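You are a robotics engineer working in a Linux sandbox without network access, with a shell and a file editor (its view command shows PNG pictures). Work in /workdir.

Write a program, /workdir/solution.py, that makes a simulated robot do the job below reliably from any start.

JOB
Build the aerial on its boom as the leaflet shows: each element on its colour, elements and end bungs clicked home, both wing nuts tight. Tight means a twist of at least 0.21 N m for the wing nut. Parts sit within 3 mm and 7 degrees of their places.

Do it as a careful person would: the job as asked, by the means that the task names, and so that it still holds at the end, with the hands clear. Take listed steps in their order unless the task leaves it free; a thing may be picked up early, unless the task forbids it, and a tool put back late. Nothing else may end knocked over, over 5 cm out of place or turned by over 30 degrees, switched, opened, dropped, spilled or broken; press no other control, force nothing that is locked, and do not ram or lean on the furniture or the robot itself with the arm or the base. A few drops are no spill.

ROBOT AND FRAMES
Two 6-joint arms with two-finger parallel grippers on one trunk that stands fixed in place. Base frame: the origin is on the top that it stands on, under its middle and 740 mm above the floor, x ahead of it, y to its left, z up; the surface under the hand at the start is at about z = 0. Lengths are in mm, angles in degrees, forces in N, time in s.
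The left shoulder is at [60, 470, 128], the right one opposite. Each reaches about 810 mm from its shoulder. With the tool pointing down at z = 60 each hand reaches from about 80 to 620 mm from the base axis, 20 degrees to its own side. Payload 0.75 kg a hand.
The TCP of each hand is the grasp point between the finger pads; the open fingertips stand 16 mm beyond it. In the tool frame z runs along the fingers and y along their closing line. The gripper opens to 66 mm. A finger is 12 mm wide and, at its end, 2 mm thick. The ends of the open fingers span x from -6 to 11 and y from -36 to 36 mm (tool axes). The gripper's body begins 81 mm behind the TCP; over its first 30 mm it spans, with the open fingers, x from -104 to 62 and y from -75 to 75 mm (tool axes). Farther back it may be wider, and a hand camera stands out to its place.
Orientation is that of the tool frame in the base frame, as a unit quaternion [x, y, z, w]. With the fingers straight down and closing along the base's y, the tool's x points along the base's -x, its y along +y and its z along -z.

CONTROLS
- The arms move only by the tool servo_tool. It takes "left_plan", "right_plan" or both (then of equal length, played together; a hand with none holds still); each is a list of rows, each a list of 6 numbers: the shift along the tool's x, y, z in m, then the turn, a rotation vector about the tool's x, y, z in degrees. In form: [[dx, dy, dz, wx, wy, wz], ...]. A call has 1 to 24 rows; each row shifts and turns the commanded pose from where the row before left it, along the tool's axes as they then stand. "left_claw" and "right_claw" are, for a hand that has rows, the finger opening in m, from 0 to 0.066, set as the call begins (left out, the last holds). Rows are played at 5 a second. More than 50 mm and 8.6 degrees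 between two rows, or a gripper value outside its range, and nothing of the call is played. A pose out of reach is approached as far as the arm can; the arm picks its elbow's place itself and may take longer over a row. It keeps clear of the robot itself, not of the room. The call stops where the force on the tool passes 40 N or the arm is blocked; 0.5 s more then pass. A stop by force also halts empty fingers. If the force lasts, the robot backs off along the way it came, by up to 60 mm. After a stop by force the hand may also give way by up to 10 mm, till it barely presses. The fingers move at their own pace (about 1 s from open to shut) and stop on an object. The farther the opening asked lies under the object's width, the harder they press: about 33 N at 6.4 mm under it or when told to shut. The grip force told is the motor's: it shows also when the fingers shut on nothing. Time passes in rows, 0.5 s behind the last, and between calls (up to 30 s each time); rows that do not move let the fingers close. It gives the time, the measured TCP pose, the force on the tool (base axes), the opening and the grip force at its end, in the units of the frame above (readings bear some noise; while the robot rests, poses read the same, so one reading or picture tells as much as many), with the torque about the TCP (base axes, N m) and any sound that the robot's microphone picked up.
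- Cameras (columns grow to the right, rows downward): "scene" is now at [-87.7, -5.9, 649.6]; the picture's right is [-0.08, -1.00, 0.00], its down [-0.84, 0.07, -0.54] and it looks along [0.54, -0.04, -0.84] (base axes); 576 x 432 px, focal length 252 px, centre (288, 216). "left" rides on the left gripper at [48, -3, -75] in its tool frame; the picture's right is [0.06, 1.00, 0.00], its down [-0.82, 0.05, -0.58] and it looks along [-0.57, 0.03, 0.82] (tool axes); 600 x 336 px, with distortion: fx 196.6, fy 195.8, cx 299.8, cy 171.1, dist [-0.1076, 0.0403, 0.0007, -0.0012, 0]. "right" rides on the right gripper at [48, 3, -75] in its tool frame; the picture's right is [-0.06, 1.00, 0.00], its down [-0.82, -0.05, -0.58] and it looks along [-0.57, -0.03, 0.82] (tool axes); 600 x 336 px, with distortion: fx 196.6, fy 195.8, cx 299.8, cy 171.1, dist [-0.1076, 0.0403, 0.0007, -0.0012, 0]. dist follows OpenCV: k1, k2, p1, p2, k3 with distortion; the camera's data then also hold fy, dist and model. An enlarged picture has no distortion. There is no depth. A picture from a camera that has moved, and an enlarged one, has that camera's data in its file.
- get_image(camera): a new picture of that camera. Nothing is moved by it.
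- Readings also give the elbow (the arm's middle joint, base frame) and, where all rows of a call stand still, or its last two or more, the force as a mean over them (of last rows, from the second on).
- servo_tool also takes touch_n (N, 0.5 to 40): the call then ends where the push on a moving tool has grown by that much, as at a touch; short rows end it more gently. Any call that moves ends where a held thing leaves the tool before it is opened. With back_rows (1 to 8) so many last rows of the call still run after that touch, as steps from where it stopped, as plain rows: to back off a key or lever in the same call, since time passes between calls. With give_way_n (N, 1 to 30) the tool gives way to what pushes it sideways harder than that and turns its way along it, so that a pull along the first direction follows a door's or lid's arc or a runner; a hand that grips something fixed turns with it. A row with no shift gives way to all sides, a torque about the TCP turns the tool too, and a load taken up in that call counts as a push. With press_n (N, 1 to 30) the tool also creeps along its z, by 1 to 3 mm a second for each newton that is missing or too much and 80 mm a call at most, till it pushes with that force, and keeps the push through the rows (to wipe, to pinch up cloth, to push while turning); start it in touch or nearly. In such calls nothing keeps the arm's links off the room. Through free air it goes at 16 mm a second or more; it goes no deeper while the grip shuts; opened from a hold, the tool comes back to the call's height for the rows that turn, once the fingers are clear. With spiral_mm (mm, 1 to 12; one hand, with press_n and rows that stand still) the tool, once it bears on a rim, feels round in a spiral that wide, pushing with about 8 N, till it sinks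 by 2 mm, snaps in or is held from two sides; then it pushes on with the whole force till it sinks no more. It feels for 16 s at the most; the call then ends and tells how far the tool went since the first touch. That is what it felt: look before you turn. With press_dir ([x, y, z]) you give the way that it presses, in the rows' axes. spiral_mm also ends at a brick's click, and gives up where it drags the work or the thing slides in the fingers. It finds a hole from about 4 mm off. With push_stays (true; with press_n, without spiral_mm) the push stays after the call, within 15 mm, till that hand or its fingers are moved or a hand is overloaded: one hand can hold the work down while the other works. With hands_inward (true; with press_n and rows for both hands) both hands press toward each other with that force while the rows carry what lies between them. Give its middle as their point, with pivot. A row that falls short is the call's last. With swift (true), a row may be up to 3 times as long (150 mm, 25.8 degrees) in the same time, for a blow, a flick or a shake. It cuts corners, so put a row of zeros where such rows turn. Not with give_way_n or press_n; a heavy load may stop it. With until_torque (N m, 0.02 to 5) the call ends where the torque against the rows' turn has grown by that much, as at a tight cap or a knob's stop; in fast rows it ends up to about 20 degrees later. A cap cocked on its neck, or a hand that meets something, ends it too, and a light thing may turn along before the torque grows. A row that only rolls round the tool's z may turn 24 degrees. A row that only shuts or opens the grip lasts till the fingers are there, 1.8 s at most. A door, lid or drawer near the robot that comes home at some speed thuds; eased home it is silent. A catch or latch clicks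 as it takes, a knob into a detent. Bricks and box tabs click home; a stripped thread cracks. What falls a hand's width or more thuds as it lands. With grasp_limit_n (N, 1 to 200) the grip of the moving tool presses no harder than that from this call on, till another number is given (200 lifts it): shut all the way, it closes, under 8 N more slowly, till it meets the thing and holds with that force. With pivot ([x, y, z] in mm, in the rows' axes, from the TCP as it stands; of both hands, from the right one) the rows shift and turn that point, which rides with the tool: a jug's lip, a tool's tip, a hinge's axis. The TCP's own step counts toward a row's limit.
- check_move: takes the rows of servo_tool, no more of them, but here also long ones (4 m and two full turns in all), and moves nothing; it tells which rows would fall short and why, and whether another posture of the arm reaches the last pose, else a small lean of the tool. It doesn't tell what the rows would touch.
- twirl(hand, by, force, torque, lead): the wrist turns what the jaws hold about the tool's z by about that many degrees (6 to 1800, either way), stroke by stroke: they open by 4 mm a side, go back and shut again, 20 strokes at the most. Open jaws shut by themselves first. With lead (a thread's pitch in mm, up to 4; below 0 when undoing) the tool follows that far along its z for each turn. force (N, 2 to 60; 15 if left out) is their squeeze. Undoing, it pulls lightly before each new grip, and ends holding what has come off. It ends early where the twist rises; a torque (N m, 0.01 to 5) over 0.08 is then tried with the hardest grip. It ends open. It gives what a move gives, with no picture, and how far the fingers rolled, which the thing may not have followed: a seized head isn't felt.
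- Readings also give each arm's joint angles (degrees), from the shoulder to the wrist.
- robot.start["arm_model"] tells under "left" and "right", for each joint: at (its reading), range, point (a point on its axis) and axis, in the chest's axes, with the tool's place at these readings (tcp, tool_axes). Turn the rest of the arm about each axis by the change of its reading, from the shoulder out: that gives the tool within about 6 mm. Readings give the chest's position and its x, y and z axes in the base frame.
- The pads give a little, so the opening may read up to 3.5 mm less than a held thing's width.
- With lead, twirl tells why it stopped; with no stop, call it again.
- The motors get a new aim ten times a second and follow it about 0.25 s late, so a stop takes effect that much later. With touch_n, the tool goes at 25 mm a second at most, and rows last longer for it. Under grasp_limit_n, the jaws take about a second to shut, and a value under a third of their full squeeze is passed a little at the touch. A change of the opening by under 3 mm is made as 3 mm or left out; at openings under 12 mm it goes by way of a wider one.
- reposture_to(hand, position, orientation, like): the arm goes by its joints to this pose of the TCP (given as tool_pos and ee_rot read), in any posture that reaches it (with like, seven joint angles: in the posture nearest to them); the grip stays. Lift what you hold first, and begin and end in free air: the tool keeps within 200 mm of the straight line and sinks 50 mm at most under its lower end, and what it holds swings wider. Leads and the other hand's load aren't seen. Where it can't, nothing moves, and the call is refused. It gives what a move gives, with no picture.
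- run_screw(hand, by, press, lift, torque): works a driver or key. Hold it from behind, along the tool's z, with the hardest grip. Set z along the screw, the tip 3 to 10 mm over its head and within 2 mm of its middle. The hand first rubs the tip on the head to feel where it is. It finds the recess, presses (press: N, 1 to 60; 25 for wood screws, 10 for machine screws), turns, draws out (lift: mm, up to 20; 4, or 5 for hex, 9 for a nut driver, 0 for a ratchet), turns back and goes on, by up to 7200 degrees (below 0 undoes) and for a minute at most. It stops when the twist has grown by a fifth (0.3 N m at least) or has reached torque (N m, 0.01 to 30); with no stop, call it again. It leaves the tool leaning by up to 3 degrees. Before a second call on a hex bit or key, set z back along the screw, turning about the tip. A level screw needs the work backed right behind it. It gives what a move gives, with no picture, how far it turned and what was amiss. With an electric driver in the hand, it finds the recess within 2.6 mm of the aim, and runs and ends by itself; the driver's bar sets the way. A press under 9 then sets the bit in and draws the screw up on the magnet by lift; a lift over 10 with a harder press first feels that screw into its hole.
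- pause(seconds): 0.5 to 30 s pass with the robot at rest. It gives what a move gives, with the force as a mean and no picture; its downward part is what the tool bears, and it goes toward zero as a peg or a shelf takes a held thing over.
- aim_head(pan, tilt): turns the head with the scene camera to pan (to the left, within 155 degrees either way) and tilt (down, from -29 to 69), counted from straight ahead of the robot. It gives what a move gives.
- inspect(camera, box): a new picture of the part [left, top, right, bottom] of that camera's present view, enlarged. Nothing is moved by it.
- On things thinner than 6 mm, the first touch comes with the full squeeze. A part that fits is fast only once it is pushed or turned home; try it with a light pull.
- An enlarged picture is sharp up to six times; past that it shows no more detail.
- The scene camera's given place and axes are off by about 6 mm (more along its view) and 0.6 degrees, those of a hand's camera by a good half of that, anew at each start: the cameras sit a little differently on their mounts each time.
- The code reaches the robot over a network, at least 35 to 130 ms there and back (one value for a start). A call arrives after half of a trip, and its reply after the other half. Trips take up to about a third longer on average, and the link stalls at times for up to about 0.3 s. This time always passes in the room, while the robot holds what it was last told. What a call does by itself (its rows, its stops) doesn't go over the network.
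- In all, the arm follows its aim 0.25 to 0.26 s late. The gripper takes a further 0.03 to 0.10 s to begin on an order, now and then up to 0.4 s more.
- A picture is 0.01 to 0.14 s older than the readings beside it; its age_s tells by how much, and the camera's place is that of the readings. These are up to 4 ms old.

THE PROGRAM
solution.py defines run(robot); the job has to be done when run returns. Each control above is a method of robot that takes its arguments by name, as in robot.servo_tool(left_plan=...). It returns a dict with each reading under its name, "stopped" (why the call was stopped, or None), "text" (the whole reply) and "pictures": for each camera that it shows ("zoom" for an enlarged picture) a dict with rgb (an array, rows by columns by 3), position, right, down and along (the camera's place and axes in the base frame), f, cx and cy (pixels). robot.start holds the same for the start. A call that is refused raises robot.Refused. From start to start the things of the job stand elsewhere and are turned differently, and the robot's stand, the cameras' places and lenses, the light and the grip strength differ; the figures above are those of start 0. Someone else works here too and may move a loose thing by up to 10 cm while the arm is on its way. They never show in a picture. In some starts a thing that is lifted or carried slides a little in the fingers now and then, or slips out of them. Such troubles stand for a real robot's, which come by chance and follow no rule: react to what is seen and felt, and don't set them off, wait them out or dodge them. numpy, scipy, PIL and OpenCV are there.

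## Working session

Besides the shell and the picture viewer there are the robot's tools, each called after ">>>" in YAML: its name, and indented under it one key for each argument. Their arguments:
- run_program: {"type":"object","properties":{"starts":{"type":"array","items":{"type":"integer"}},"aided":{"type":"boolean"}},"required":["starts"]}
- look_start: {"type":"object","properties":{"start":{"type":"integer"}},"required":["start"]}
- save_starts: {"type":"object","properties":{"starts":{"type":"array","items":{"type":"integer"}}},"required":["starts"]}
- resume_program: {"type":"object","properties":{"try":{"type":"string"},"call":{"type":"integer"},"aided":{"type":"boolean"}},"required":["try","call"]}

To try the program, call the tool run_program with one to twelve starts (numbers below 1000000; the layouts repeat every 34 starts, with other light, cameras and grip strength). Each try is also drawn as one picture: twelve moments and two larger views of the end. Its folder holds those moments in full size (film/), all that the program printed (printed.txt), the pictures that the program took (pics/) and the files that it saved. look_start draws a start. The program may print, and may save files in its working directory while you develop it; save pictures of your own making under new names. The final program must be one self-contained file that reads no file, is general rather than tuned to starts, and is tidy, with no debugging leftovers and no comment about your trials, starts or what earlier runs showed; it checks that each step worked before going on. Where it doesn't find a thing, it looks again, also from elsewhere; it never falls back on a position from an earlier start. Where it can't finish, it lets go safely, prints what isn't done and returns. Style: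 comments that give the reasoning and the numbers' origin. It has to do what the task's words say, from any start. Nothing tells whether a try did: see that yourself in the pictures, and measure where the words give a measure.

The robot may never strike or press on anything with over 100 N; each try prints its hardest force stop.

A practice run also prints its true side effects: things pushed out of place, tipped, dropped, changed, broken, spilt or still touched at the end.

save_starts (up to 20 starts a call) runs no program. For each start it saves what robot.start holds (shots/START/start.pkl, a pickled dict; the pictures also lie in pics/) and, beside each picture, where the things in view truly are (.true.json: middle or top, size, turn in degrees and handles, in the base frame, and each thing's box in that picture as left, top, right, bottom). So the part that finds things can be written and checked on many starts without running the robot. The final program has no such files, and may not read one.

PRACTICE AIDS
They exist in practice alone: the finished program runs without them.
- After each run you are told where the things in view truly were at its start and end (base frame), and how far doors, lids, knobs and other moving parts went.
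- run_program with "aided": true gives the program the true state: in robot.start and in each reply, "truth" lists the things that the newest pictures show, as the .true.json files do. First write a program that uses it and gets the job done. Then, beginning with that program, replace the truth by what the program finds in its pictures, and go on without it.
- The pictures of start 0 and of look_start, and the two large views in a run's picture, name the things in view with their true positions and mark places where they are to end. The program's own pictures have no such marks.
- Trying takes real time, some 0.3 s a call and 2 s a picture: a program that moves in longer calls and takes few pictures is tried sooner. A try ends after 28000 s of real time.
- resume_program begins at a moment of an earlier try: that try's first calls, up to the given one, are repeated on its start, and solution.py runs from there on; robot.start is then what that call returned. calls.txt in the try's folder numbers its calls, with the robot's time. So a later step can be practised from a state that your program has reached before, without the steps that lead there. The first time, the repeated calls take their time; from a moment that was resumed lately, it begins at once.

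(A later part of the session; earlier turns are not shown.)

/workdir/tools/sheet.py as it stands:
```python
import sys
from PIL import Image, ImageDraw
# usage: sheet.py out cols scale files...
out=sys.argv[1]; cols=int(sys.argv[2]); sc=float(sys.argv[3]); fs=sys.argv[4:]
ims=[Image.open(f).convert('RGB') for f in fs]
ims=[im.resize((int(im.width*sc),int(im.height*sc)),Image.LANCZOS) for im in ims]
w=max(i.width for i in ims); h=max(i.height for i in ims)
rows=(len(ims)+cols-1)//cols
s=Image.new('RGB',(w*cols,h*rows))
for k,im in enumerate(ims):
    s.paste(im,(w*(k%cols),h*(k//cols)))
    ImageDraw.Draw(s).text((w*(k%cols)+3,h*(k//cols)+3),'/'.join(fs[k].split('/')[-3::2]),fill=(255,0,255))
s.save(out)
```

```bash
cd /workdir; for s in 44 41; do echo == $s; sed -n '/^MOVE/,$p' runs/043_start$s/printed.txt | grep -v -E "grip |spot |closed|search" | cut -c1-170 | head -64; done
```

```text
== 44
MOVE 101 first bung right 10 move [ 301. -121.   12.] [ 260. -158.]
STATE 118 wall 356 cpu 69 sim 266
[v42]  slide 0.8 [ 0.11 -0.36 -0.15  0.01 -0.    0.01] 0.0
MOVE 127 first bung right 0 mount [ 260. -170.    9.] mount
  aerial 0.93 [-7.99  0.1  -0.11] [-0.01 -0.    0.  ]
[v47]  boom 0.93 [-7.99  0.1  -0.13] [-0.01 -0.01  0.  ]
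  aerial 0.74 [ 9.5  -0.55  1.09] [ 0.12  0.05 -0.11]
[v48]  boom 0.77 [ 9.67 -0.56  1.33] [ 0.21  0.06 -0.11]
  aerial 0.8 [-0.06 -0.6   1.51] [-0.04  0.05 -0.05]
[v49]  boom 0.85 [ 0.13 -0.6   1.76] [-0.05  0.07 -0.06]
  in [ 0.6  -8.94  1.02 -0.57  0.02 -0.25]
  push 4 [ 1.13 -3.39  1.9   0.16 -0.2  -0.16] [0.39 1.27 0.22 0.15 0.33 0.31] [ -2.65 -12.68  -1.23] [-2.96 11.19 -0.04] False
  push 10 [ 0.99  1.23  2.17  0.54 -0.43 -0.49] [0.4  1.16 0.13 0.06 0.41 0.31] [ -1.17 -16.08  -0.49] [-0.97 14.67  0.07] True
  aerial 0.81 [-2.06  0.06  0.89] [-0.11  0.   -0.13]
[v50]  boom 0.81 [-2.11  0.1   0.92] [-0.1  0.  -0.1]
STATE 166 wall 426 cpu 73 sim 345
[v51]  slide 0.81 [ 0.36  0.79 -0.   -0.   -0.    0.03] -3.0
MOVE 176 second bung right 10 move [232. -54.  12.] [224. -40.]
STATE 195 wall 464 cpu 76 sim 396
[v57]  slide 0.81 [ 0.35  0.83  0.   -0.   -0.    0.03] -3.0
MOVE 204 second bung left 0 mount [229. -48.  10.] mount
  aerial 0.86 [-1.62  0.37  0.53] [-0.09 -0.02  0.12]
[v62]  boom 0.86 [-1.63  0.38  0.55] [-0.13 -0.02  0.14]
  aerial 0.92 [-8.    0.29  0.23] [-0.02  0.    0.01]
[v63]  boom 0.9 [-8.    0.29  0.28] [-0.03  0.    0.01]
  aerial 0.47 [-0.8  -0.01  0.37] [-0.03 -0.02 -0.05]
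[v64]  boom 0.48 [-0.86 -0.03  0.45] [-0.05 -0.02 -0.04]
  in [-0.82  4.74  4.7  -0.32 -0.32 -0.18]
  push 4 [ 0.37  0.77  6.33 -0.55 -0.55 -0.03] [-0.09  0.26 -0.52 -0.1  -0.08 -0.25] [-4.22 10.24  1.87] [ 0.14 -6.    0.18] False
  push 10 [ 1.18  0.28  6.34 -0.63 -0.63  0.13] [ 0.21 -0.2  -0.5  -0.01  0.   -0.33] [-3.03 17.38 -0.08] [  0.28 -14.34  -0.04] False
  push 15 [ 1.4  -0.02  6.36 -0.71 -0.55  0.29] [ 0.32 -0.48 -0.48  0.08  0.08 -0.4 ] [-3.87 24.34  0.29] [ -0.29 -21.47  -0.66] False
  push 20 [ 1.41 -0.73  6.37 -0.8  -0.47  0.29] [ 0.52 -0.85 -0.45  0.16  0.16 -0.49] [-4.12 31.3   0.14] [  0.76 -27.44  -0.38] False
  push 24 [ 1.64 -0.85  6.51 -0.97 -0.32  0.29] [ 0.35 -0.32 -0.42  0.4   0.25 -0.65] [-4.17 35.29 -0.79] [  1.39 -30.78  -0.14] False
  push 27 [ 1.26 -1.85  6.64 -1.21 -0.24  0.61] [ 0.41  1.51 -0.47  0.81  0.33 -0.97] [-2.34 34.83  0.39] [  2.24 -31.33  -0.32] False
  push 30 [ 0.74 -4.16  6.63 -1.86 -0.1   0.94] [ 0.36  2.65 -0.12  1.22  0.42 -0.97] [-2.2  35.97  0.5 ] [  4.03 -33.23  -2.54] False
  aerial 0.72 [-7.25 -0.66  0.56] [-0.17 -0.03  0.  ]
[v66]  boom 0.72 [-7.26 -0.65  0.54] [-0.24 -0.04  0.  ]
  aerial 0.55 [-8.01 -0.    0.25] [-0.03  0.    0.  ]
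[v67]  boom 0.53 [-8.01  0.    0.29] [-0.05  0.   -0.01]
  aerial 0.17 [-0.4  -0.14  0.05] [-0.01 -0.   -0.04]
Trying again: the boom can't be made out
STATE 275 wall 583 cpu 82 sim 521
[v71]  slide 0.71 [-0.18 -9.1  -0.3   0.01 -0.   -0.  ] -30.7
MOVE 284 second bung left 0 mount [290. 220.   8.] mount
  aerial 0.72 [-1.15 -0.1   1.01] [-0.17 -0.02  0.08]
[v76]  boom 0.72 [-1.15 -0.1   1.17] [-0.21 -0.03  0.08]
  aerial 0.48 [5.32 0.15 0.25] [-0.01 -0.   -0.03]
[v77]  boom 0.5 [5.31 0.15 0.27] [-0.02 -0.   -0.03]
  aerial 0.36 [-0.78  0.24  0.13] [-0.04  0.02  0.15]
[v78]  boom 0.38 [-0.82  0.24  0.18] [-0.06  0.03  0.19]
  in [-0.05  6.11 -0.34  0.15  0.08 -0.08]
  push 4 [-2.97 -6.04  3.76 -0.8  -0.38 -0.09] [-1.23  2.83  0.07  0.48  0.17  0.  ] [-2.72  2.24 -0.21] [ 1.26 -1.35  0.11] False
  push 10 [-2.   -5.95  3.81 -1.21 -0.32  0.07] [-0.91  3.22  0.65  0.65  0.01  0.  ] [-3.1  12.79 -1.  ] [  0.78 -10.16  -0.07] False
  push 15 [-1.7  -5.85  4.02 -1.21 -0.32  0.07] [-0.7   3.36  0.7   0.81  0.17 -0.16] [-0.55 17.73  0.49] [  0.77 -17.82  -1.13] False
  push 20 [-1.6  -5.95  4.22 -1.21 -0.32  0.23] [-0.49  3.46  0.7   0.81  0.17 -0.32] [-2.02 24.72 -0.14] [  1.46 -23.07  -0.49] False
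  push 24 [-1.5  -6.17  4.13 -1.22 -0.16  0.22] [-0.49  3.38  0.82  0.89  0.25 -0.48] [-0.47 29.84  0.56] [ -0.32 -30.16  -1.04] False
  push 27 [-1.58 -6.36  4.03 -1.29 -0.24  0.07] [-0.46  3.81  0.85  1.14  0.33 -0.48] [-1.52 33.19 -0.09] [  3.01 -31.01  -0.15] False
  push 30 [-2.34 -7.68  4.2  -1.7  -0.01  0.47] [-0.6   5.66  0.93  1.63  0.5  -0.8 ] [-1.47 34.19 -0.51] [  2.47 -31.91  -0.89] False
  aerial 0.73 [-0.71  0.07  1.02] [-0.14 -0.02 -0.03]
[v80]  boom 0.73 [-0.72  0.07  1.18] [-0.16 -0.03 -0.04]
  aerial 0.42 [-6.    0.7   0.04] [-0.01 -0.   -0.06]
[v81]  boom 0.43 [-6.    0.71  0.05] [-0.01 -0.   -0.08]
  aerial 0.18 [-0.69  0.75 -0.01] [-0.01  0.01  0.02]
Trying again: the boom can't be made out
== 41
MOVE 88 first bung right 10 move [213. 220.  12.] [240.  46.]
STATE 109 wall 349 cpu 67 sim 262
[v38]  slide 0.83 [ 0.15 -0.01  0.01  0.   -0.    0.  ] 0.0
MOVE 119 first bung right 0 mount [229.  41.   9.] mount
  aerial 0.87 [-6.   -0.07  0.11] [-0.02 -0.    0.16]
[v43]  boom 0.87 [-6.   -0.07  0.13] [-0.03 -0.    0.17]
  aerial 0.7 [6.91 0.04 0.87] [0.08 0.01 0.04]
[v44]  boom 0.72 [6.95 0.04 1.07] [0.12 0.01 0.06]
  aerial 0.85 [0.21 0.16 1.04] [ 0.04  0.07 -0.02]
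[v45]  boom 0.87 [0.34 0.15 1.21] [ 0.05  0.1  -0.02]
  in [-0.29 -9.1  -3.08 -0.55  0.11 -0.01]
  push 4 [ 0.41 -8.61 -1.12 -1.11  0.36 -0.08] [0.1 0.2 0.1 0.  0.  0. ] [ -3.81 -19.36  -4.85] [-1.3   9.57  9.38] False
  push 10 [ 0.61 -8.21 -1.02 -1.11  0.36 -0.08] [0.2 0.3 0.2 0.  0.  0. ] [ -5.37 -28.49  -3.44] [-1.7  17.96  8.36] False
  push 15 [ 0.82 -5.47  0.58 -0.54  0.6  -0.48] [0.68 0.78 0.21 0.   0.01 0.08] [ -5.34 -30.01  -0.45] [-0.58 22.82  4.2 ] False
  push 20 [ 1.55  2.82  3.66  1.08  0.26 -0.63] [ 0.46  0.07  0.   -0.4   0.28 -0.01] [ -1.48 -27.85   2.35] [ 1.59 26.21  3.78] False
  push 24 [ 0.5   6.49  3.65  1.47  0.17 -0.79] [-0.17 -2.35  0.04 -0.98  0.38  0.13] [ -0.48 -28.81  -0.64] [ 1.65 27.53  2.12] False
  push 27 [ 0.21  7.19  3.85  1.64  0.16 -0.79] [-0.21 -3.47  0.17 -1.22  0.3   0.28] [ -0.53 -32.29  -1.21] [ 3.32 27.9   0.65] False
  push 30 [ 0.53  8.19  4.32  1.88  0.08 -0.62] [-0.02 -5.29  0.46 -1.64  0.4   0.36] [  1.37 -33.18   0.04] [ 4.94 29.84 -2.36] False
Trying again: the first bung can't be mounted as it is held
STATE 181 wall 465 cpu 73 sim 389
[v50]  slide 0.83 [-0.29  7.74 -0.32 -0.   -0.    0.  ] 6.2
MOVE 190 first bung right 0 mount [ 319. -260.    8.] mount
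  aerial 0.86 [-7.96 -1.01 -0.53] [0.05 0.01 0.11]
[v55]  boom 0.85 [-7.96 -1.01 -0.63] [0.08 0.01 0.11]
  aerial 0.7 [ 8.76 -0.62  0.81] [ 0.09  0.04 -0.08]
[v56]  boom 0.69 [ 8.89 -0.64  0.95] [ 0.14  0.06 -0.07]
  aerial 0.84 [ 0.54 -0.79  1.11] [ 0.01  0.08 -0.04]
[v57]  boom 0.85 [ 0.67 -0.8   1.28] [ 0.01  0.11 -0.04]
  in [-0.86 -8.41 -2.25 -0.66  0.23 -0.16]
  push 4 [ 1.09 -4.41  0.9  -0.09  0.14 -0.31] [ 0.07  0.2   0.38 -0.08  0.08  0.16] [ -2.51 -13.76  -2.47] [-1.13  9.51  5.57] False
  push 10 [ 2.   -3.21  1.49  0.08  0.14 -0.39] [ 0.37  0.19  0.88 -0.07  0.08  0.25] [ -0.87 -18.52  -1.68] [-2.72 18.25  4.28] False
  push 15 [ 0.95  0.89  2.17  0.72  0.13 -0.63] [ 0.21 -0.31  1.04 -0.24  0.25  0.49] [ -1.42 -22.65  -1.78] [-1.62 22.99  3.62] True
  aerial 0.81 [-1.81  0.39  0.86] [-0.09  0.04  0.06]
[v58]  boom 0.81 [-1.8   0.36  0.93] [-0.08  0.04  0.05]
STATE 232 wall 543 cpu 77 sim 477
[v59]  slide 0.82 [ 0.12  0.59 -0.   -0.01 -0.    0.01] -1.7
MOVE 241 second bung left 10 move [165.  -8.  12.] [164.  -0.]
Trying again: stopped in row 8 (left hand): the held thing left the tool; the commanded pose is now the measured one
STATE 264 wall 584 cpu 80 sim 536
[v64]  slide 0.82 [ 0.13  0.47 -0.02 -0.   -0.    0.01] -1.7
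MOVE 274 second bung left 10 move [171. -21.  12.] [164.  -0.]
STATE 294 wall 624 cpu 84 sim 587
[v71]  slide 0.83 [ 0.06  0.49 -0.05 -0.   -0.    0.01] -1.7
MOVE 303 second bung left 0 mount [170.  10.  10.] mount
  aerial 0.85 [-0.77 -0.14  0.51] [-0.01  0.01  0.1 ]
[v76]  boom 0.85 [-0.78 -0.14  0.55] [0.   0.02 0.11]
  aerial 0.96 [-0.87 -0.2   0.32] [-0.02  0.01  0.13]
[v77]  boom 0.96 [-0.84 -0.2   0.39] [-0.03  0.01  0.15]
  aerial 0.9 [-0.33 -0.17  0.76] [0.02 0.03 0.15]
[v78]  boom 0.91 [-0.41 -0.18  0.87] [0.02 0.04 0.19]
  in [1.76 9.06 0.65 0.32 0.03 0.04]
  push 4 [ 1.37  6.64  0.58  0.58 -0.12  0.38] [ 0.56 -2.39  0.21 -0.48  0.17 -0.16] [-3.4  18.37 -0.17] [ -1.87 -13.94   3.88] False
  push 10 [ 2.23  5.9   1.02  0.41 -0.27  0.37] [ 0.85 -2.77  0.22 -0.47  0.34 -0.15] [-3.09 27.56 -2.22] [ -1.96 -20.96   5.27] False
  push 15 [ 2.2   5.59  1.11  0.33 -0.19  0.53] [ 0.94 -2.87  0.22 -0.47  0.34 -0.15] [-2.51 31.62 -0.81] [ -2.87 -27.78   2.93] False
  push 20 [-0.34 -3.38  1.56 -1.31  0.    1.05] [-0.22  0.06  1.06  0.26  0.57 -0.31] [-1.68 29.44 -0.8 ] [ -0.41 -28.89   1.61] False
  push 24 [ 0.28 -7.81  3.69 -1.88 -0.07  0.89] [-0.17  3.35  1.14  0.9   0.4  -0.31] [-1.94 30.33 -1.02] [  0.62 -27.36   2.19] False
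  push 27 [-0.23 -9.74  3.69 -2.29  0.01  1.29] [-0.44  4.75  1.95  1.23  0.39 -0.31] [-1.44 30.71  0.19] [  1.57 -30.14  -1.07] False
  push 30 [ -0.67 -11.54   4.22  -2.53   0.09   1.28] [-0.33  5.87  2.36  1.56  0.55 -0.47] [-0.51 32.6   0.12] [  2.95 -30.78  -1.86] False
  aerial 0.75 [-6.75 -0.61  0.59] [-0.12 -0.    0.12]
[v81]  boom 0.76 [-6.76 -0.61  0.62] [-0.15 -0.    0.15]
  aerial 0.52 [-6.   -0.57  0.33] [-0.04 -0.    0.08]
[v82]  boom 0.52 [-6.   -0.56  0.41] [-0.06 -0.    0.09]
  aerial 0.13 [-0.07 -0.76  0.23] [-0.02 -0.   -0.01]
Trying again: the boom can't be made out
```

```bash
cd /workdir; for s in 53 48 37; do echo == $s; sed -n '/^MOVE.*second bung.*mount/,/^MOVE.*element/p' runs/043_start$s/printed.txt | grep -v -E "grip |spot |closed|search" | cut -c1-170 | head -70; done
```

```text
== 53
MOVE 196 second bung left 0 mount [261.  40.   9.] mount
  aerial 0.85 [ 0.02  0.58 -0.12] [0.05 0.01 0.09]
[v57]  boom 0.86 [ 0.03  0.58 -0.13] [0.06 0.02 0.11]
  aerial 0.96 [-3.76  0.72  0.34] [-0.03 -0.    0.03]
[v58]  boom 0.96 [-3.75  0.72  0.42] [-0.04 -0.01  0.04]
  aerial 0.51 [-0.26  0.52  0.5 ] [-0.03 -0.04 -0.04]
[v59]  boom 0.53 [-0.33  0.51  0.59] [-0.05 -0.05 -0.05]
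  in [ 0.72  6.77  6.32 -0.29 -0.53  0.03]
  push 4 [ 1.72  5.86  6.63 -0.13 -0.54  0.36] [ 0.23 -0.8   0.12 -0.24 -0.09  0.08] [-7.05 19.41  4.33] [-0.37 -7.85  3.7 ] False
  push 10 [ 1.94  5.48  6.62  0.19 -0.22  0.3 ] [ 0.12 -1.1   0.11 -0.16 -0.    0.08] [-8.46 27.78  4.21] [ -2.29 -17.58   1.13] False
  push 15 [ 1.93  5.39  6.5   0.11 -0.14  0.47] [ 0.11 -1.11  0.1  -0.09  0.08 -0.  ] [-5.85 32.25  3.82] [ -1.59 -23.68   3.14] False
  push 20 [ 1.79  3.49  6.45 -0.38 -0.15  0.63] [-0.12 -0.93  0.17  0.15  0.33 -0.32] [-3.37 33.94  1.5 ] [ -1.37 -29.49   0.54] False
  push 24 [ 1.34  0.51  6.45 -1.18  0.01  0.63] [-0.68  0.66  0.22  0.64  0.51 -0.4 ] [-1.52 32.42  0.64] [  0.14 -30.09  -0.03] False
  push 27 [ 1.41 -1.69  7.09 -1.59  0.08  0.97] [-0.69  1.66  0.51  0.8   0.51 -0.73] [-2.51 34.72 -0.81] [  0.49 -30.04   1.64] False
  push 30 [ 0.36 -4.17  7.29 -2.32  0.31  1.22] [-1.2   4.96  0.73  1.61  0.69 -0.72] [-1.47 34.19  0.35] [  2.49 -31.04  -1.98] False
  aerial 0.75 [-3.3  -0.16  0.57] [-0.14 -0.01  0.04]
[v61]  boom 0.74 [-3.31 -0.17  0.62] [-0.2  -0.02  0.04]
  aerial 0.39 [ 8.08 -0.08  0.28] [-0.02 -0.02 -0.05]
[v62]  boom 0.39 [ 8.05 -0.09  0.34] [-0.03 -0.02 -0.05]
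  aerial 0.33 [-0.19  0.54  0.18] [-0.03  0.02  0.05]
[v63]  boom 0.33 [-0.21  0.54  0.23] [-0.05  0.03  0.06]
  in [ 0.69  5.05  1.76 -0.14  0.11  0.12]
  push 4 [-1.84 -3.82  4.76 -0.97 -0.23  0.05] [-1.22  1.68  0.18  0.24  0.24 -0.08] [-2.86  7.    0.2 ] [-1.12 -5.19  0.19] False
  push 10 [-1.54 -3.83  4.86 -0.97 -0.23  0.05] [-0.93  1.67  0.36  0.32  0.33 -0.08] [-1.91 13.78  0.03] [ -2.55 -13.98  -0.5 ] False
  push 15 [-0.94 -3.72  4.86 -0.96 -0.23  0.05] [-0.54  1.67  0.36  0.32  0.33 -0.08] [-3.49 22.51  0.3 ] [ -1.   -19.75   0.06] False
  push 20 [-1.04 -3.81  4.84 -0.96 -0.07  0.13] [-0.47  1.67  0.33  0.56  0.42 -0.32] [-4.15 29.83  0.19] [ -1.39 -27.4   -0.39] False
  push 24 [-1.96 -4.9   5.09 -1.29  0.09  0.14] [-1.    2.25  0.2   0.8   0.67 -0.56] [-2.58 31.86 -0.1 ] [ -0.3  -29.75  -0.21] False
  push 27 [-2.79 -6.27  5.42 -1.61  0.4   0.31] [-0.95  4.06  0.37  1.21  0.6  -0.48] [-1.46 32.75 -0.21] [ -0.42 -30.03  -0.01] False
  push 30 [-2.73 -9.08  5.35 -2.34  0.32  0.31] [-1.31  6.44  1.01  1.77  0.85 -0.8 ] [ 2.03 31.36  1.24] [ -0.17 -31.66  -1.45] False
  aerial 0.75 [2.74 0.1  0.54] [-0.15 -0.02 -0.01]
[v65]  boom 0.75 [2.74 0.11 0.62] [-0.21 -0.03 -0.01]
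  aerial 0.4 [7.65 0.21 0.35] [-0.02  0.02  0.03]
[v66]  boom 0.4 [7.63 0.22 0.39] [-0.03  0.03  0.03]
  aerial 0.29 [-0.19 -0.02  0.31] [-0.03  0.    0.05]
Trying again: the boom can't be made out
STATE 304 wall 647 cpu 77 sim 586
[v70]  slide 0.82 [  0.34 -16.79  -0.06   0.02  -0.     0.01] -4.4
MOVE 314 second bung left 0 mount [470. 191.   8.] mount
  aerial 0.84 [-0.54  0.13 -0.11] [ 0.04 -0.01  0.07]
[v75]  boom 0.85 [-0.53  0.12 -0.12] [ 0.05 -0.02  0.07]
  aerial 0.95 [-1.01 -0.05  0.49] [-0.03  0.02  0.07]
[v76]  boom 0.95 [-0.99 -0.06  0.6 ] [-0.04  0.02  0.08]
  aerial 0.85 [0.38 0.05 0.51] [-0.12  0.02  0.12]
[v77]  boom 0.85 [0.32 0.04 0.6 ] [-0.19  0.02  0.15]
  in [ 1.57  9.04  3.69  0.2  -0.26  0.24]
  push 4 [ 0.36  3.4   3.84  0.19 -0.28  0.26] [ 0.8  -1.09  0.4   0.   -0.16 -0.16] [-7.97 19.04 -2.47] [-0.36 -8.72  8.32] False
  push 10 [ 0.06  2.    3.92  0.11 -0.2   0.18] [ 0.8  -1.09  0.4   0.   -0.16 -0.  ] [-4.31 23.12 -2.09] [ -2.2  -16.63   6.29] False
  push 15 [ 0.21 -1.4   4.73 -0.7  -0.21  0.5 ] [ 0.78 -1.11  0.58  0.16  0.01 -0.  ] [-4.61 28.11 -1.38] [ -2.8  -24.67   6.27] True
  aerial 0.87 [1.56 0.04 0.42] [ 0.16 -0.01  0.24]
[v78]  boom 0.98 [1.55 0.08 0.45] [ 0.16 -0.01  0.22]
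STATE 364 wall 737 cpu 82 sim 681
[v79]  slide 0.82 [ 0.37 -0.95  0.06 -0.01 -0.01  0.04] 14.1
MOVE 374 first nut right 30 move [ 433. -266.    7.] [ 222. -285.]
STATE 399 wall 791 cpu 91 sim 743
[v85]  slide 0.82 [ 0.37 -0.95  0.06 -0.01 -0.01  0.04] 14.1
MOVE 407 red element right 10 move [ 375. -634.    9.] [ 470. -470.]
== 48
MOVE 264 second bung left 5 mount [261.  38.   9.] mount
  aerial 0.81 [-0.84  0.69 -0.3 ] [ 0.09 -0.02  0.07]
[v97]  boom 0.81 [-0.83  0.69 -0.32] [ 0.13 -0.02  0.08]
  aerial 0.95 [ 1.04  0.46 -0.02] [-0.02 -0.01  0.05]
[v98]  boom 0.94 [ 1.03  0.46 -0.04] [-0.02 -0.01  0.06]
  aerial 0.95 [ 0.45 -0.02  0.14] [-0.03  0.   -0.04]
[v99]  boom 0.95 [ 0.46 -0.02  0.17] [-0.04  0.   -0.05]
  in [ 2.18  9.95  2.46  0.22 -0.12  0.12]
  push 4 [ 2.06  6.86  2.69  0.59 -0.21  0.29] [ 0.11 -2.69 -0.17 -0.41  0.23 -0.24] [-6.58 21.14  0.17] [ -1.11 -12.01   0.2 ] False
  push 10 [ 2.17  5.79  2.86  0.44 -0.04  0.22] [-0.08 -3.99 -0.28 -0.5   0.31 -0.31] [-5.14 26.98 -0.41] [ -2.19 -23.21  -1.28] False
  push 15 [1.97 5.31 2.92 0.28 0.12 0.31] [ 0.03 -4.19 -0.38 -0.5   0.31 -0.31] [-2.38 30.77 -0.31] [ -1.77 -27.51   0.07] False
  aerial 0.83 [ 1.07  0.2  -0.15] [ 0.06 -0.01  0.18]
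[v101]  boom 0.83 [ 1.08  0.21 -0.17] [ 0.09 -0.01  0.19]
  aerial 0.95 [ 0.88 -0.15  0.18] [-0.02 -0.    0.08]
[v102]  boom 0.95 [ 0.89 -0.15  0.21] [-0.03 -0.    0.09]
  aerial 0.94 [ 0.2  -0.12  0.1 ] [-0.01  0.    0.06]
[v103]  boom 0.95 [ 0.2  -0.13  0.12] [-0.02  0.    0.08]
  in [ 1.41  8.62 -0.18  0.56  0.12 -0.  ]
  push 4 [0.29 3.96 1.62 0.37 0.11 0.51] [ 0.12 -1.7   0.07 -0.17  0.16 -0.16] [-6.04 14.9  -1.47] [-2.2  -9.8   0.04] False
  push 10 [0.39 2.56 1.91 0.05 0.11 0.51] [ 0.12 -1.8  -0.13 -0.17  0.15 -0.16] [-6.29 22.5  -2.43] [ -1.02 -17.53  -0.1 ] False
  push 15 [ 0.11 -1.26  3.12 -0.53  0.02  0.68] [ 0.14 -1.7   0.08 -0.09  0.24 -0.24] [-4.61 25.21 -2.42] [ -1.7  -24.07   6.89] True
  aerial 0.87 [ 2.08 -0.4   0.11] [ 0.08 -0.03  0.13]
[v104]  boom 0.93 [ 2.08 -0.37  0.1 ] [ 0.08 -0.03  0.1 ]
STATE 347 wall 805 cpu 170 sim 676
[v105]  slide 0.83 [ 0.1  -0.16  0.08 -0.04 -0.    0.06] 10.1
MOVE 357 green element right 32 free [ 424. -101.    9.] [272. -20.]
== 37
MOVE 235 second bung left 0 mount [230. 130.   9.] mount
Trying again: the second bung can't be mounted as it is held
STATE 255 wall 550 cpu 75 sim 501
[v66]  slide 0.82 [ 0.49 -0.25  0.05  0.02 -0.01  0.01] -3.3
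MOVE 264 second bung left 0 mount [229. 130.   9.] mount
Trying again: the second bung can't be mounted as it is held
STATE 285 wall 581 cpu 78 sim 543
[v73]  slide 0.82 [ 0.49 -0.24  0.05  0.02 -0.01  0.01] -3.3
MOVE 294 second bung left 0 mount [230. 130.   9.] mount
  aerial 0.82 [-0.19  0.71  0.03] [-0.01  0.02  0.03]
[v80]  boom 0.82 [-0.18  0.7   0.03] [-0.01  0.02  0.03]
  aerial 0.93 [-1.79  0.06  0.49] [-0.03 -0.   -0.01]
[v81]  boom 0.94 [-1.79  0.06  0.59] [-0.04 -0.   -0.01]
  aerial 0.9 [0.84 0.07 1.04] [-0.01  0.07  0.03]
[v82]  boom 0.9 [0.73 0.07 1.18] [-0.02  0.09  0.04]
  in [ 0.51  5.91 -1.94  0.12  0.08  0.11]
  push 4 [ 1.04  2.62  0.65 -0.12 -0.17  0.18] [-0.07  0.2  -0.09  0.07  0.24  0.  ] [-1.21 10.49 -0.71] [-0.49 -8.39  1.65] False
  push 10 [ 1.14  2.22  1.06 -0.12 -0.02  0.27] [ 0.28 -0.21 -0.07  0.22  0.39 -0.  ] [-3.3  18.89 -0.43] [ -1.36 -16.26   0.31] False
  push 15 [ 1.05  2.22  1.16 -0.12 -0.01  0.11] [ 0.39 -0.81 -0.17  0.22  0.39 -0.25] [-2.52 25.48 -0.72] [ -0.21 -23.08   0.3 ] False
  push 20 [ 0.64  1.62  1.15 -0.29  0.15  0.2 ] [ 0.31 -1.02 -0.26  0.3   0.47 -0.25] [-0.7  30.33 -0.66] [ -0.11 -29.11   0.28] False
  push 24 [-0.07 -0.18  1.24 -0.7   0.37  0.53] [-0.73  0.68 -0.18  0.69  0.73 -0.59] [-2.41 32.36 -1.35] [  0.4  -30.17  -0.09] False
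  push 27 [-0.17 -1.68  1.62 -1.1   0.43  0.7 ] [-0.59  2.57  0.41  1.09  0.82 -0.67] [ 1.02 32.02 -0.28] [  0.98 -31.42  -1.49] False
  push 30 [-0.19 -3.49  1.59 -1.59  0.4   1.18] [-0.52  4.96  1.33  1.65  0.92 -0.76] [ 1.05 33.81 -1.5 ] [  0.52 -31.99  -1.91] False
Trying again: the second bung can't be mounted as it is held
STATE 349 wall 687 cpu 84 sim 650
[v86]  slide 0.82 [ -0.13 -14.37  -0.43   0.02  -0.     0.01] -9.4
MOVE 359 second bung left 0 mount [259.  99.   9.] mount
  aerial 0.84 [-0.68 -0.45  0.11] [-0.   -0.01  0.01]
[v91]  boom 0.83 [-0.68 -0.44  0.12] [-0.01 -0.01  0.01]
  aerial 0.93 [-3.49 -0.94  0.28] [-0.01 -0.01 -0.06]
[v92]  boom 0.93 [-3.46 -0.94  0.35] [-0.01 -0.02 -0.07]
  aerial 0.79 [ 2.3  -1.2   0.87] [-0.02  0.08  0.05]
[v93]  boom 0.79 [ 2.22 -1.2   0.98] [-0.02  0.11  0.06]
  in [ 1.04  7.3  -0.28  0.2   0.02  0.14]
  push 4 [ 1.37  3.41  2.11 -0.12 -0.15  0.31] [ 0.62 -0.81  0.2  -0.   -0.   -0.16] [-2.17 11.85 -1.12] [ -1.41 -10.19   0.05] False
  push 10 [ 1.48  2.21  2.8  -0.36 -0.24  0.31] [ 0.63 -0.71  0.19 -0.01  0.16 -0.16] [-0.59 16.6  -0.08] [ -1.77 -17.47  -0.68] False
  push 15 [ 0.68  0.1   2.98 -0.77 -0.    0.39] [-0.35  0.89  0.26  0.32  0.17 -0.25] [-2.25 23.74 -1.07] [  0.48 -21.64   0.09] True
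  aerial 0.89 [ 1.67 -0.35  0.38] [0.12 0.04 0.07]
[v94]  boom 0.94 [ 1.67 -0.3   0.38] [0.13 0.04 0.01]
STATE 402 wall 767 cpu 88 sim 740
[v95]  slide 0.83 [ 0.05 -0.92 -0.17  0.04 -0.   -0.02] 3.6
MOVE 411 block right 0 mount [ 453. -162.    8.] [200. -50.]
STATE 431 wall 806 cpu 91 sim 790
[v101]  slide 0.83 [ 0.05 -0.92 -0.17  0.03 -0.   -0.02] 3.6
MOVE 440 second nut right 40 free [342. -35.   7.] [165.  62.]
STATE 458 wall 846 cpu 98 sim 839
[v107]  slide 0.83 [ 0.05 -0.92 -0.17  0.03 -0.   -0.02] 3.6
MOVE 467 red element right 11 move [ 303. -492.    9.] [ 320. -470.]
```

```bash
cd /workdir; r=runs/043_start44; python3 tools/sheet.py /tmp/s.png 3 1.0 $r/v047.jpg $r/v048.jpg $r/v049.jpg $r/v061.jpg $r/v062.jpg $r/v063.jpg $r/v064.jpg $r/v065.jpg $r/v066.jpg; grep -n "" $r/log.txt | sed -n '204,262p' | cut -c1-260
```

```text
204:#204 [471] inspect {'camera': 'scene', 'box': [64, 128, 240, 260]} | 
205:#205 [473] pause {'seconds': 0.5} | 
206:#206 [476] servo_tool {'left_claw': 0.031, 'left_plan': 24} t=410 p=[364.8 123.1 179.9] q=[49.7 22.   0.  68.9 -2.4 90.8 10.3] F=[-3.8  4.1 -2.6] T=[0.07 0.07 0.03] w=32.0 g=0 | 
207:#207 [478] servo_tool {'left_claw': 0.031, 'left_plan': 14} t=414 p=[237.5 -44.7  57.7] q=[72.2 45.   0.  53.  -3.3 84.1 14.5] F=[ 1.  -3.   1.2] T=[0.13 0.06 0.01] w=32.0 g=0 | 
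208:#208 [478] inspect {'camera': 'left', 'box': [185, 68, 403, 190]} | 
209:#209 [479] servo_tool {'left_plan': 6} t=416 p=[232.2 -49.2  38.2] q=[72.6 45.6  0.  55.4 -2.7 79.9 14.5] F=[ 1.2 -3.8  1.1] T=[ 0.09  0.01 -0.02] w=32.0 g=0 | 
210:#210 [480] inspect {'camera': 'left', 'box': [239, 102, 368, 174]} | 
211:#211 [481] servo_tool {'left_plan': 6} t=418 p=[233.8 -49.4  18.9] q=[72.5 46.8  0.  57.  -2.7 77.1 14.5] F=[-0.7  1.6  1.1] T=[-0.06 -0.01 -0.02] w=32.0 g=0 | 
212:#212 [482] servo_tool {'left_plan': 4} t=419 p=[233.2 -48.1  15.6] q=[72.5 46.8  0.  57.6 -2.7 76.7 14.5] F=[0.  0.4 0.1] T=[-0.04  0.02  0.02] w=32.0 g=0 | 
213:#213 [483] servo_tool {'left_plan': 4} t=421 p=[233.2 -48.1  18.1] q=[72.5 46.8  0.  57.1 -2.7 77.4 14.5] F=[ 0.2 -0.8  0.7] T=[ 0.07  0.01 -0.03] w=32.0 g=0 | 
214:#214 [484] servo_tool {'left_claw': 0.0, 'left_plan': 7} t=423 p=[233.1 -48.1  18. ] q=[72.5 46.8  0.  57.2 -2.7 77.4 14.5] F=[ 0.52 -1.15  1.97] T=[0.12 0.01 0.02] w=15.9 g=33 | 
215:#215 [487] servo_tool {'left_plan': 12} t=426 p=[232.9 -47.   64.9] q=[72.5 45.3  0.  50.9 -2.6 86.1 14.6] F=[ 0.5 -0.4 -1.3] T=[-0.11 -0.07  0.  ] w=15.9 g=33 | 
216:#216 [487] inspect {'camera': 'left', 'box': [123, 59, 490, 264]} | 
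217:#217 [491] servo_tool {'left_plan': 20} t=431 p=[379.3 207.8  65.3] q=[ 40.2  16.8   0.   99.6  -1.8  63.5 -48.7] F=[-1.6  1.6 -0.3] T=[-0.08 -0.07  0.  ] w=15.9 g=33 | 
218:#218 [492] inspect {'camera': 'left', 'box': [123, 59, 490, 264]} | 
219:#219 [497] servo_tool {'right_claw': 0.029, 'right_plan': 24} t=436 p=[ 379.7 -176.    76. ] q=[ 43.8  18.8   0.   94.3  -3.   65.4 130.9] F=[ 0.6 -0.6  0.6] T=[-0.03  0.03 -0.04] w=28.8 g=0 | 
220:#220 [498] inspect {'camera': 'right', 'box': [145, 32, 433, 194]} | 
221:#221 [501] servo_tool {'right_plan': 7} t=439 p=[ 378.7 -172.8   47.3] q=[ 44.1  21.    0.   96.8  -2.8  60.2 130.8] F=[1.7 1.6 0.2] T=[-0.05  0.04 -0.02] w=28.8 g=0 | 
222:#222 [503] servo_tool {'right_plan': 4} t=441 p=[ 378.1 -173.4   46.5] q=[ 44.   21.    0.   97.   -2.5  60.  130.9] F=[ 0.4  0.6 -0.4] T=[-0.07  0.02 -0.05] w=28.8 g=0 | 
223:#223 [504] servo_tool {'right_plan': 4} t=442 p=[ 378.5 -174.4   47.4] q=[ 44.   20.9   0.   97.   -2.7  60.3 130.9] F=[-0.7 -0.8 -0.4] T=[ 0.05 -0.07 -0.02] w=28.8 g=0 | 
224:#224 [505] servo_tool {'right_plan': 4} t=443 p=[ 380.4 -172.6   50.2] q=[ 44.   20.8   0.   96.5  -2.7  60.3 130.9] F=[ 0.9  0.7 -0.2] T=[ 0.02 -0.07  0.  ] w=28.8 g=0 | 
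225:#225 [506] servo_tool {'right_plan': 4} t=445 p=[ 378.7 -173.3   48.4] q=[ 44.   20.8   0.   96.9  -2.6  60.2 130.6] F=[ 0.7 -0.1 -0.3] T=[ 0.01 -0.06  0.02] w=28.8 g=0 | 
226:#226 [508] servo_tool {'right_claw': 0.0, 'right_plan': 7} t=447 p=[ 378.6 -173.2   48.6] q=[ 44.   20.8   0.   96.9  -2.6  60.2 130.6] F=[ 0.28  0.27 -0.13] T=[-0.14 -0.02  0.  ] w=13.8 g=33 | 
227:#227 [509] inspect {'camera': 'left', 'box': [177, 86, 429, 227]} | 
228:#228 [511] servo_tool {'left_plan': 8} t=449 p=[379.3 216.9  48.8] q=[ 39.3  17.6   0.  101.9  -2.2  60.9 -49.2] F=[-1.   0.   0.4] T=[-0.05 -0.08 -0.01] w=15.9 g=33 | 
229:#229 [513] servo_tool {'left_plan': 4} t=451 p=[378.8 218.3  49.2] q=[ 39.3  17.6   0.  101.8  -2.4  61.4 -49.2] F=[-1.8  2.1  0.3] T=[-0.01 -0.03 -0.01] w=15.9 g=33 | 
230:#230 [514] servo_tool {'left_plan': 4} t=452 p=[380.1 218.3  49.6] q=[ 39.3  17.6   0.  101.7  -2.7  61.2 -49. ] F=[-1.3  1.1 -0.1] T=[ 0.02  0.06 -0.01] w=15.9 g=33 | 
231:#231 [515] servo_tool {'left_plan': 4} t=453 p=[380.3 217.   50. ] q=[ 39.2  17.6   0.  101.6  -2.2  61.2 -49.4] F=[-0.1  1.5 -0.4] T=[0.02 0.06 0.  ] w=15.9 g=33 | 
232:#232 [516] inspect {'camera': 'left', 'box': [185, 111, 417, 241]} | 
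233:#233 [517] servo_tool {'left_plan': 5} t=455 p=[380.  212.8  47.4] q=[ 39.8  18.5   0.  100.8  -2.4  61.6 -48.7] F=[-2.9  1.5 -2.2] T=[-0.1  -0.06  0.01] w=15.9 g=33 | 
234:#234 [518] servo_tool {'left_plan': 4} t=456 p=[379.2 210.8  47.8] q=[ 40.2  18.5   0.  100.7  -2.7  61.5 -48.2] F=[-0.4 -0.4 -1. ] T=[0.07 0.07 0.01] w=15.9 g=33 | 
235:#235 [520] servo_tool {'left_plan': 4} t=458 p=[380.3 211.1  48.1] q=[ 39.9  18.4   0.  100.7  -2.2  61.4 -48.8] F=[ 2.2 -1.5  0.3] T=[0.11 0.08 0.  ] w=15.9 g=33 | 
236:#236 [521] servo_tool {'left_plan': 4} t=459 p=[380.5 211.9  48.2] q=[ 39.9  18.4   0.  100.7  -2.4  61.5 -48.7] F=[ 0.8 -1.1 -0.4] T=[0.06 0.08 0.  ] w=15.9 g=33 | 
237:#237 [523] servo_tool {'left_plan': 4} t=460 p=[380.4 211.5  49.2] q=[ 40.   18.3   0.  100.7  -2.5  61.5 -48.5] F=[ 3.2 -1.7  0.1] T=[0.05 0.13 0.02] w=15.9 g=33 | 
238:#238 [525] servo_tool {'left_plan': 9} t=463 p=[379.1 203.1  54.3] q=[ 40.9  18.3   0.   99.6  -2.4  62.1 -47.8] F=[-1.9  1.8 -0.3] T=[-0.08 -0.09  0.01] w=15.9 g=33 | 
239:#239 [527] servo_tool {'left_plan': 7, 'right_plan': 7} t=465 p=[380.3 199.1  55.9] q=[ 41.2  18.5   0.   98.9  -2.3  62.3 -47.4] F=[-4.22 10.24  1.87] T=[ 0.11 -0.01 -0.04] w=15.9 g=33 t=465 p=[ 378.2 -172.7   49.1] q=[ 44.1  20.7   0.   97.   -2.7  60.1 
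240:#240 [529] servo_tool {'left_plan': 6, 'right_plan': 6} t=467 p=[381.1 198.6  55.9] q=[ 41.2  18.6   0.   98.7  -2.3  62.3 -47.3] F=[-3.03 17.38 -0.08] T=[ 0.3  -0.02 -0.08] w=15.9 g=32 t=467 p=[ 378.5 -173.2   49.1] q=[ 44.   20.7   0.   96.9  -2.6  60.1 
241:#241 [531] servo_tool {'left_plan': 6, 'right_plan': 6} t=468 p=[381.3 198.3  55.9] q=[ 41.1  18.7   0.   98.6  -2.2  62.3 -47.3] F=[-3.87 24.34  0.29] T=[ 0.32 -0.12 -0.21] w=15.9 g=33 t=468 p=[ 378.6 -173.5   49.1] q=[ 43.9  20.7   0.   96.9  -2.5  60.1 
242:#242 [533] servo_tool {'left_plan': 6, 'right_plan': 6} t=470 p=[381.3 197.6  55.9] q=[ 41.1  18.8   0.   98.5  -2.1  62.3 -47.3] F=[-4.12 31.3   0.14] T=[ 0.4  -0.16 -0.19] w=15.9 g=34 t=470 p=[ 378.8 -173.9   49.1] q=[ 43.8  20.7   0.   96.9  -2.3  60.2 
243:#243 [534] servo_tool {'left_plan': 5, 'right_plan': 5} t=472 p=[381.5 197.5  56. ] q=[ 41.1  18.8   0.   98.4  -1.9  62.3 -47.5] F=[-4.17 35.29 -0.79] T=[ 0.41 -0.19 -0.22] w=15.9 g=33 t=472 p=[ 378.6 -173.4   49.1] q=[ 43.8  20.7   0.   96.9  -2.1  60.1 
244:#244 [536] servo_tool {'left_plan': 5, 'right_plan': 5} t=473 p=[381.1 196.5  56.1] q=[ 41.1  18.8   0.   98.4  -1.5  62.3 -47.3] F=[-2.34 34.83  0.39] T=[ 0.61  0.   -0.17] w=15.9 g=34 t=473 p=[ 378.6 -171.6   49. ] q=[ 43.8  20.7   0.   96.9  -1.7  59.8 
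245:#245 [538] servo_tool {'left_plan': 5, 'right_plan': 5} t=475 p=[380.5 194.2  56. ] q=[ 41.1  18.8   0.   98.3  -0.8  62.1 -47.3] F=[-2.2  35.97  0.5 ] T=[ 0.62  0.03 -0.19] w=15.9 g=33 t=475 p=[ 378.5 -170.5   49.3] q=[ 43.7  20.7   0.   96.9  -1.3  59.7 
246:#246 [543] servo_tool {'left_plan': 16, 'right_plan': 16} t=478 p=[381.6 193.6  55.9] q=[ 41.1  18.8   0.   98.3  -0.9  61.7 -47.1] F=[ 0.69 -0.05  0.18] T=[ 0.07  0.08 -0.02] w=15.9 g=34 t=478 p=[ 378.1 -171.1   49.6] q=[ 43.7  20.6   0.   97.   -1.2  59.
247:#247 [544] servo_tool {'left_plan': 4, 'right_plan': 4} t=480 p=[381.7 193.5  56. ] q=[ 41.1  18.8   0.   98.3  -0.9  61.7 -47.1] F=[0.12 0.2  0.09] T=[ 0.07  0.06 -0.04] w=15.9 g=33 t=480 p=[ 378.  -171.2   49.6] q=[ 43.7  20.6   0.   97.   -1.2  59.7 130
248:#248 [546] servo_tool {'left_plan': 10} t=482 p=[379.9 216.6  46.1] q=[ 39.3  18.1   0.  101.7  -2.2  60.9 -49.2] F=[ 2.7 -1.6 -1. ] T=[ 0.07  0.06 -0.01] w=15.9 g=33 | 
249:#249 [548] servo_tool {'right_claw': 0.029, 'right_plan': 7} t=485 p=[ 377.7 -171.3   49.5] q=[ 43.7  20.5   0.   97.1  -1.2  59.7 130.5] F=[ 1.37  1.46 -0.13] T=[-0.06  0.02  0.03] w=29.0 g=0 | 
250:#250 [550] servo_tool {'right_plan': 8} t=487 p=[ 378.1 -172.5   93.4] q=[ 43.7  17.    0.   93.3  -1.4  66.9 130.7] F=[ 0.2  0.1 -0.4] T=[ 0.04 -0.05  0.  ] w=29.0 g=0 | 
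251:#251 [552] servo_tool {'left_plan': 5} t=488 p=[380.9 222.5  55.5] q=[ 38.8  16.7   0.  101.9  -2.8  62.  -49.7] F=[ 1.1 -1.1 -0.6] T=[ 0.05  0.05 -0.02] w=15.9 g=33 | 
252:#252 [552] inspect {'camera': 'left', 'box': [123, 59, 490, 264]} | 
253:#253 [554] servo_tool {'right_claw': 0.029, 'right_plan': 6} t=490 p=[ 379.3 -161.8   83.4] q=[ 45.1  19.2   0.   92.   -2.6  66.2 132.2] F=[ 0.5 -0.8 -0.4] T=[ 0.05 -0.07 -0.05] w=29.0 g=0 | 
254:#254 [554] inspect {'camera': 'right', 'box': [154, 37, 426, 190]} | 
255:#255 [558] servo_tool {'right_plan': 8} t=493 p=[ 377.4 -155.2   49.1] q=[ 45.9  22.8   0.   93.6  -3.   61.7 133. ] F=[ 0.2 -0.2  0. ] T=[ 0.03 -0.02 -0.04] w=29.0 g=0 | 
256:#256 [560] servo_tool {'right_claw': 0.0, 'right_plan': 7} t=496 p=[ 377.9 -155.4   49.1] q=[ 46.   22.8   0.   93.6  -3.3  61.6 133.2] F=[1.39 0.84 1.2 ] T=[-0.02  0.09 -0.04] w=13.8 g=33 | 
257:#257 [560] inspect {'camera': 'left', 'box': [165, 86, 436, 237]} | 
258:#258 [563] servo_tool {'left_plan': 7} t=498 p=[379.2 234.9  50. ] q=[ 37.4  15.7   0.  104.6  -2.4  60.1 -50.8] F=[ 2.4 -2.1 -0.3] T=[0.07 0.11 0.01] w=15.9 g=33 | 
259:#259 [564] servo_tool {'left_plan': 4} t=499 p=[379.2 236.5  50.1] q=[ 37.2  15.7   0.  104.6  -2.2  60.4 -51.3] F=[ 0.8 -0.8 -0.8] T=[0.07 0.08 0.  ] w=15.9 g=33 | 
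260:#260 [566] servo_tool {'left_plan': 4} t=500 p=[380.1 236.   50.5] q=[ 37.3  15.7   0.  104.5  -2.5  60.2 -51.1] F=[-1.4  1.3 -0.9] T=[-0.08 -0.05 -0.01] w=15.9 g=33 | 
261:#261 [567] servo_tool {'left_plan': 4} t=502 p=[380.  235.7  50.4] q=[ 37.3  15.7   0.  104.5  -2.4  60.2 -51.5] F=[-1.8  1.8 -0.8] T=[-0.06 -0.05  0.01] w=15.9 g=33 | 
262:#262 [568] servo_tool {'left_plan': 4} t=503 p=[379.2 234.7  49.2] q=[ 37.3  15.9   0.  104.4  -2.1  60.2 -51.4] F=[-1.9  1.2  0. ] T=[0.03 0.   0.01] w=15.9 g=34 | 
```

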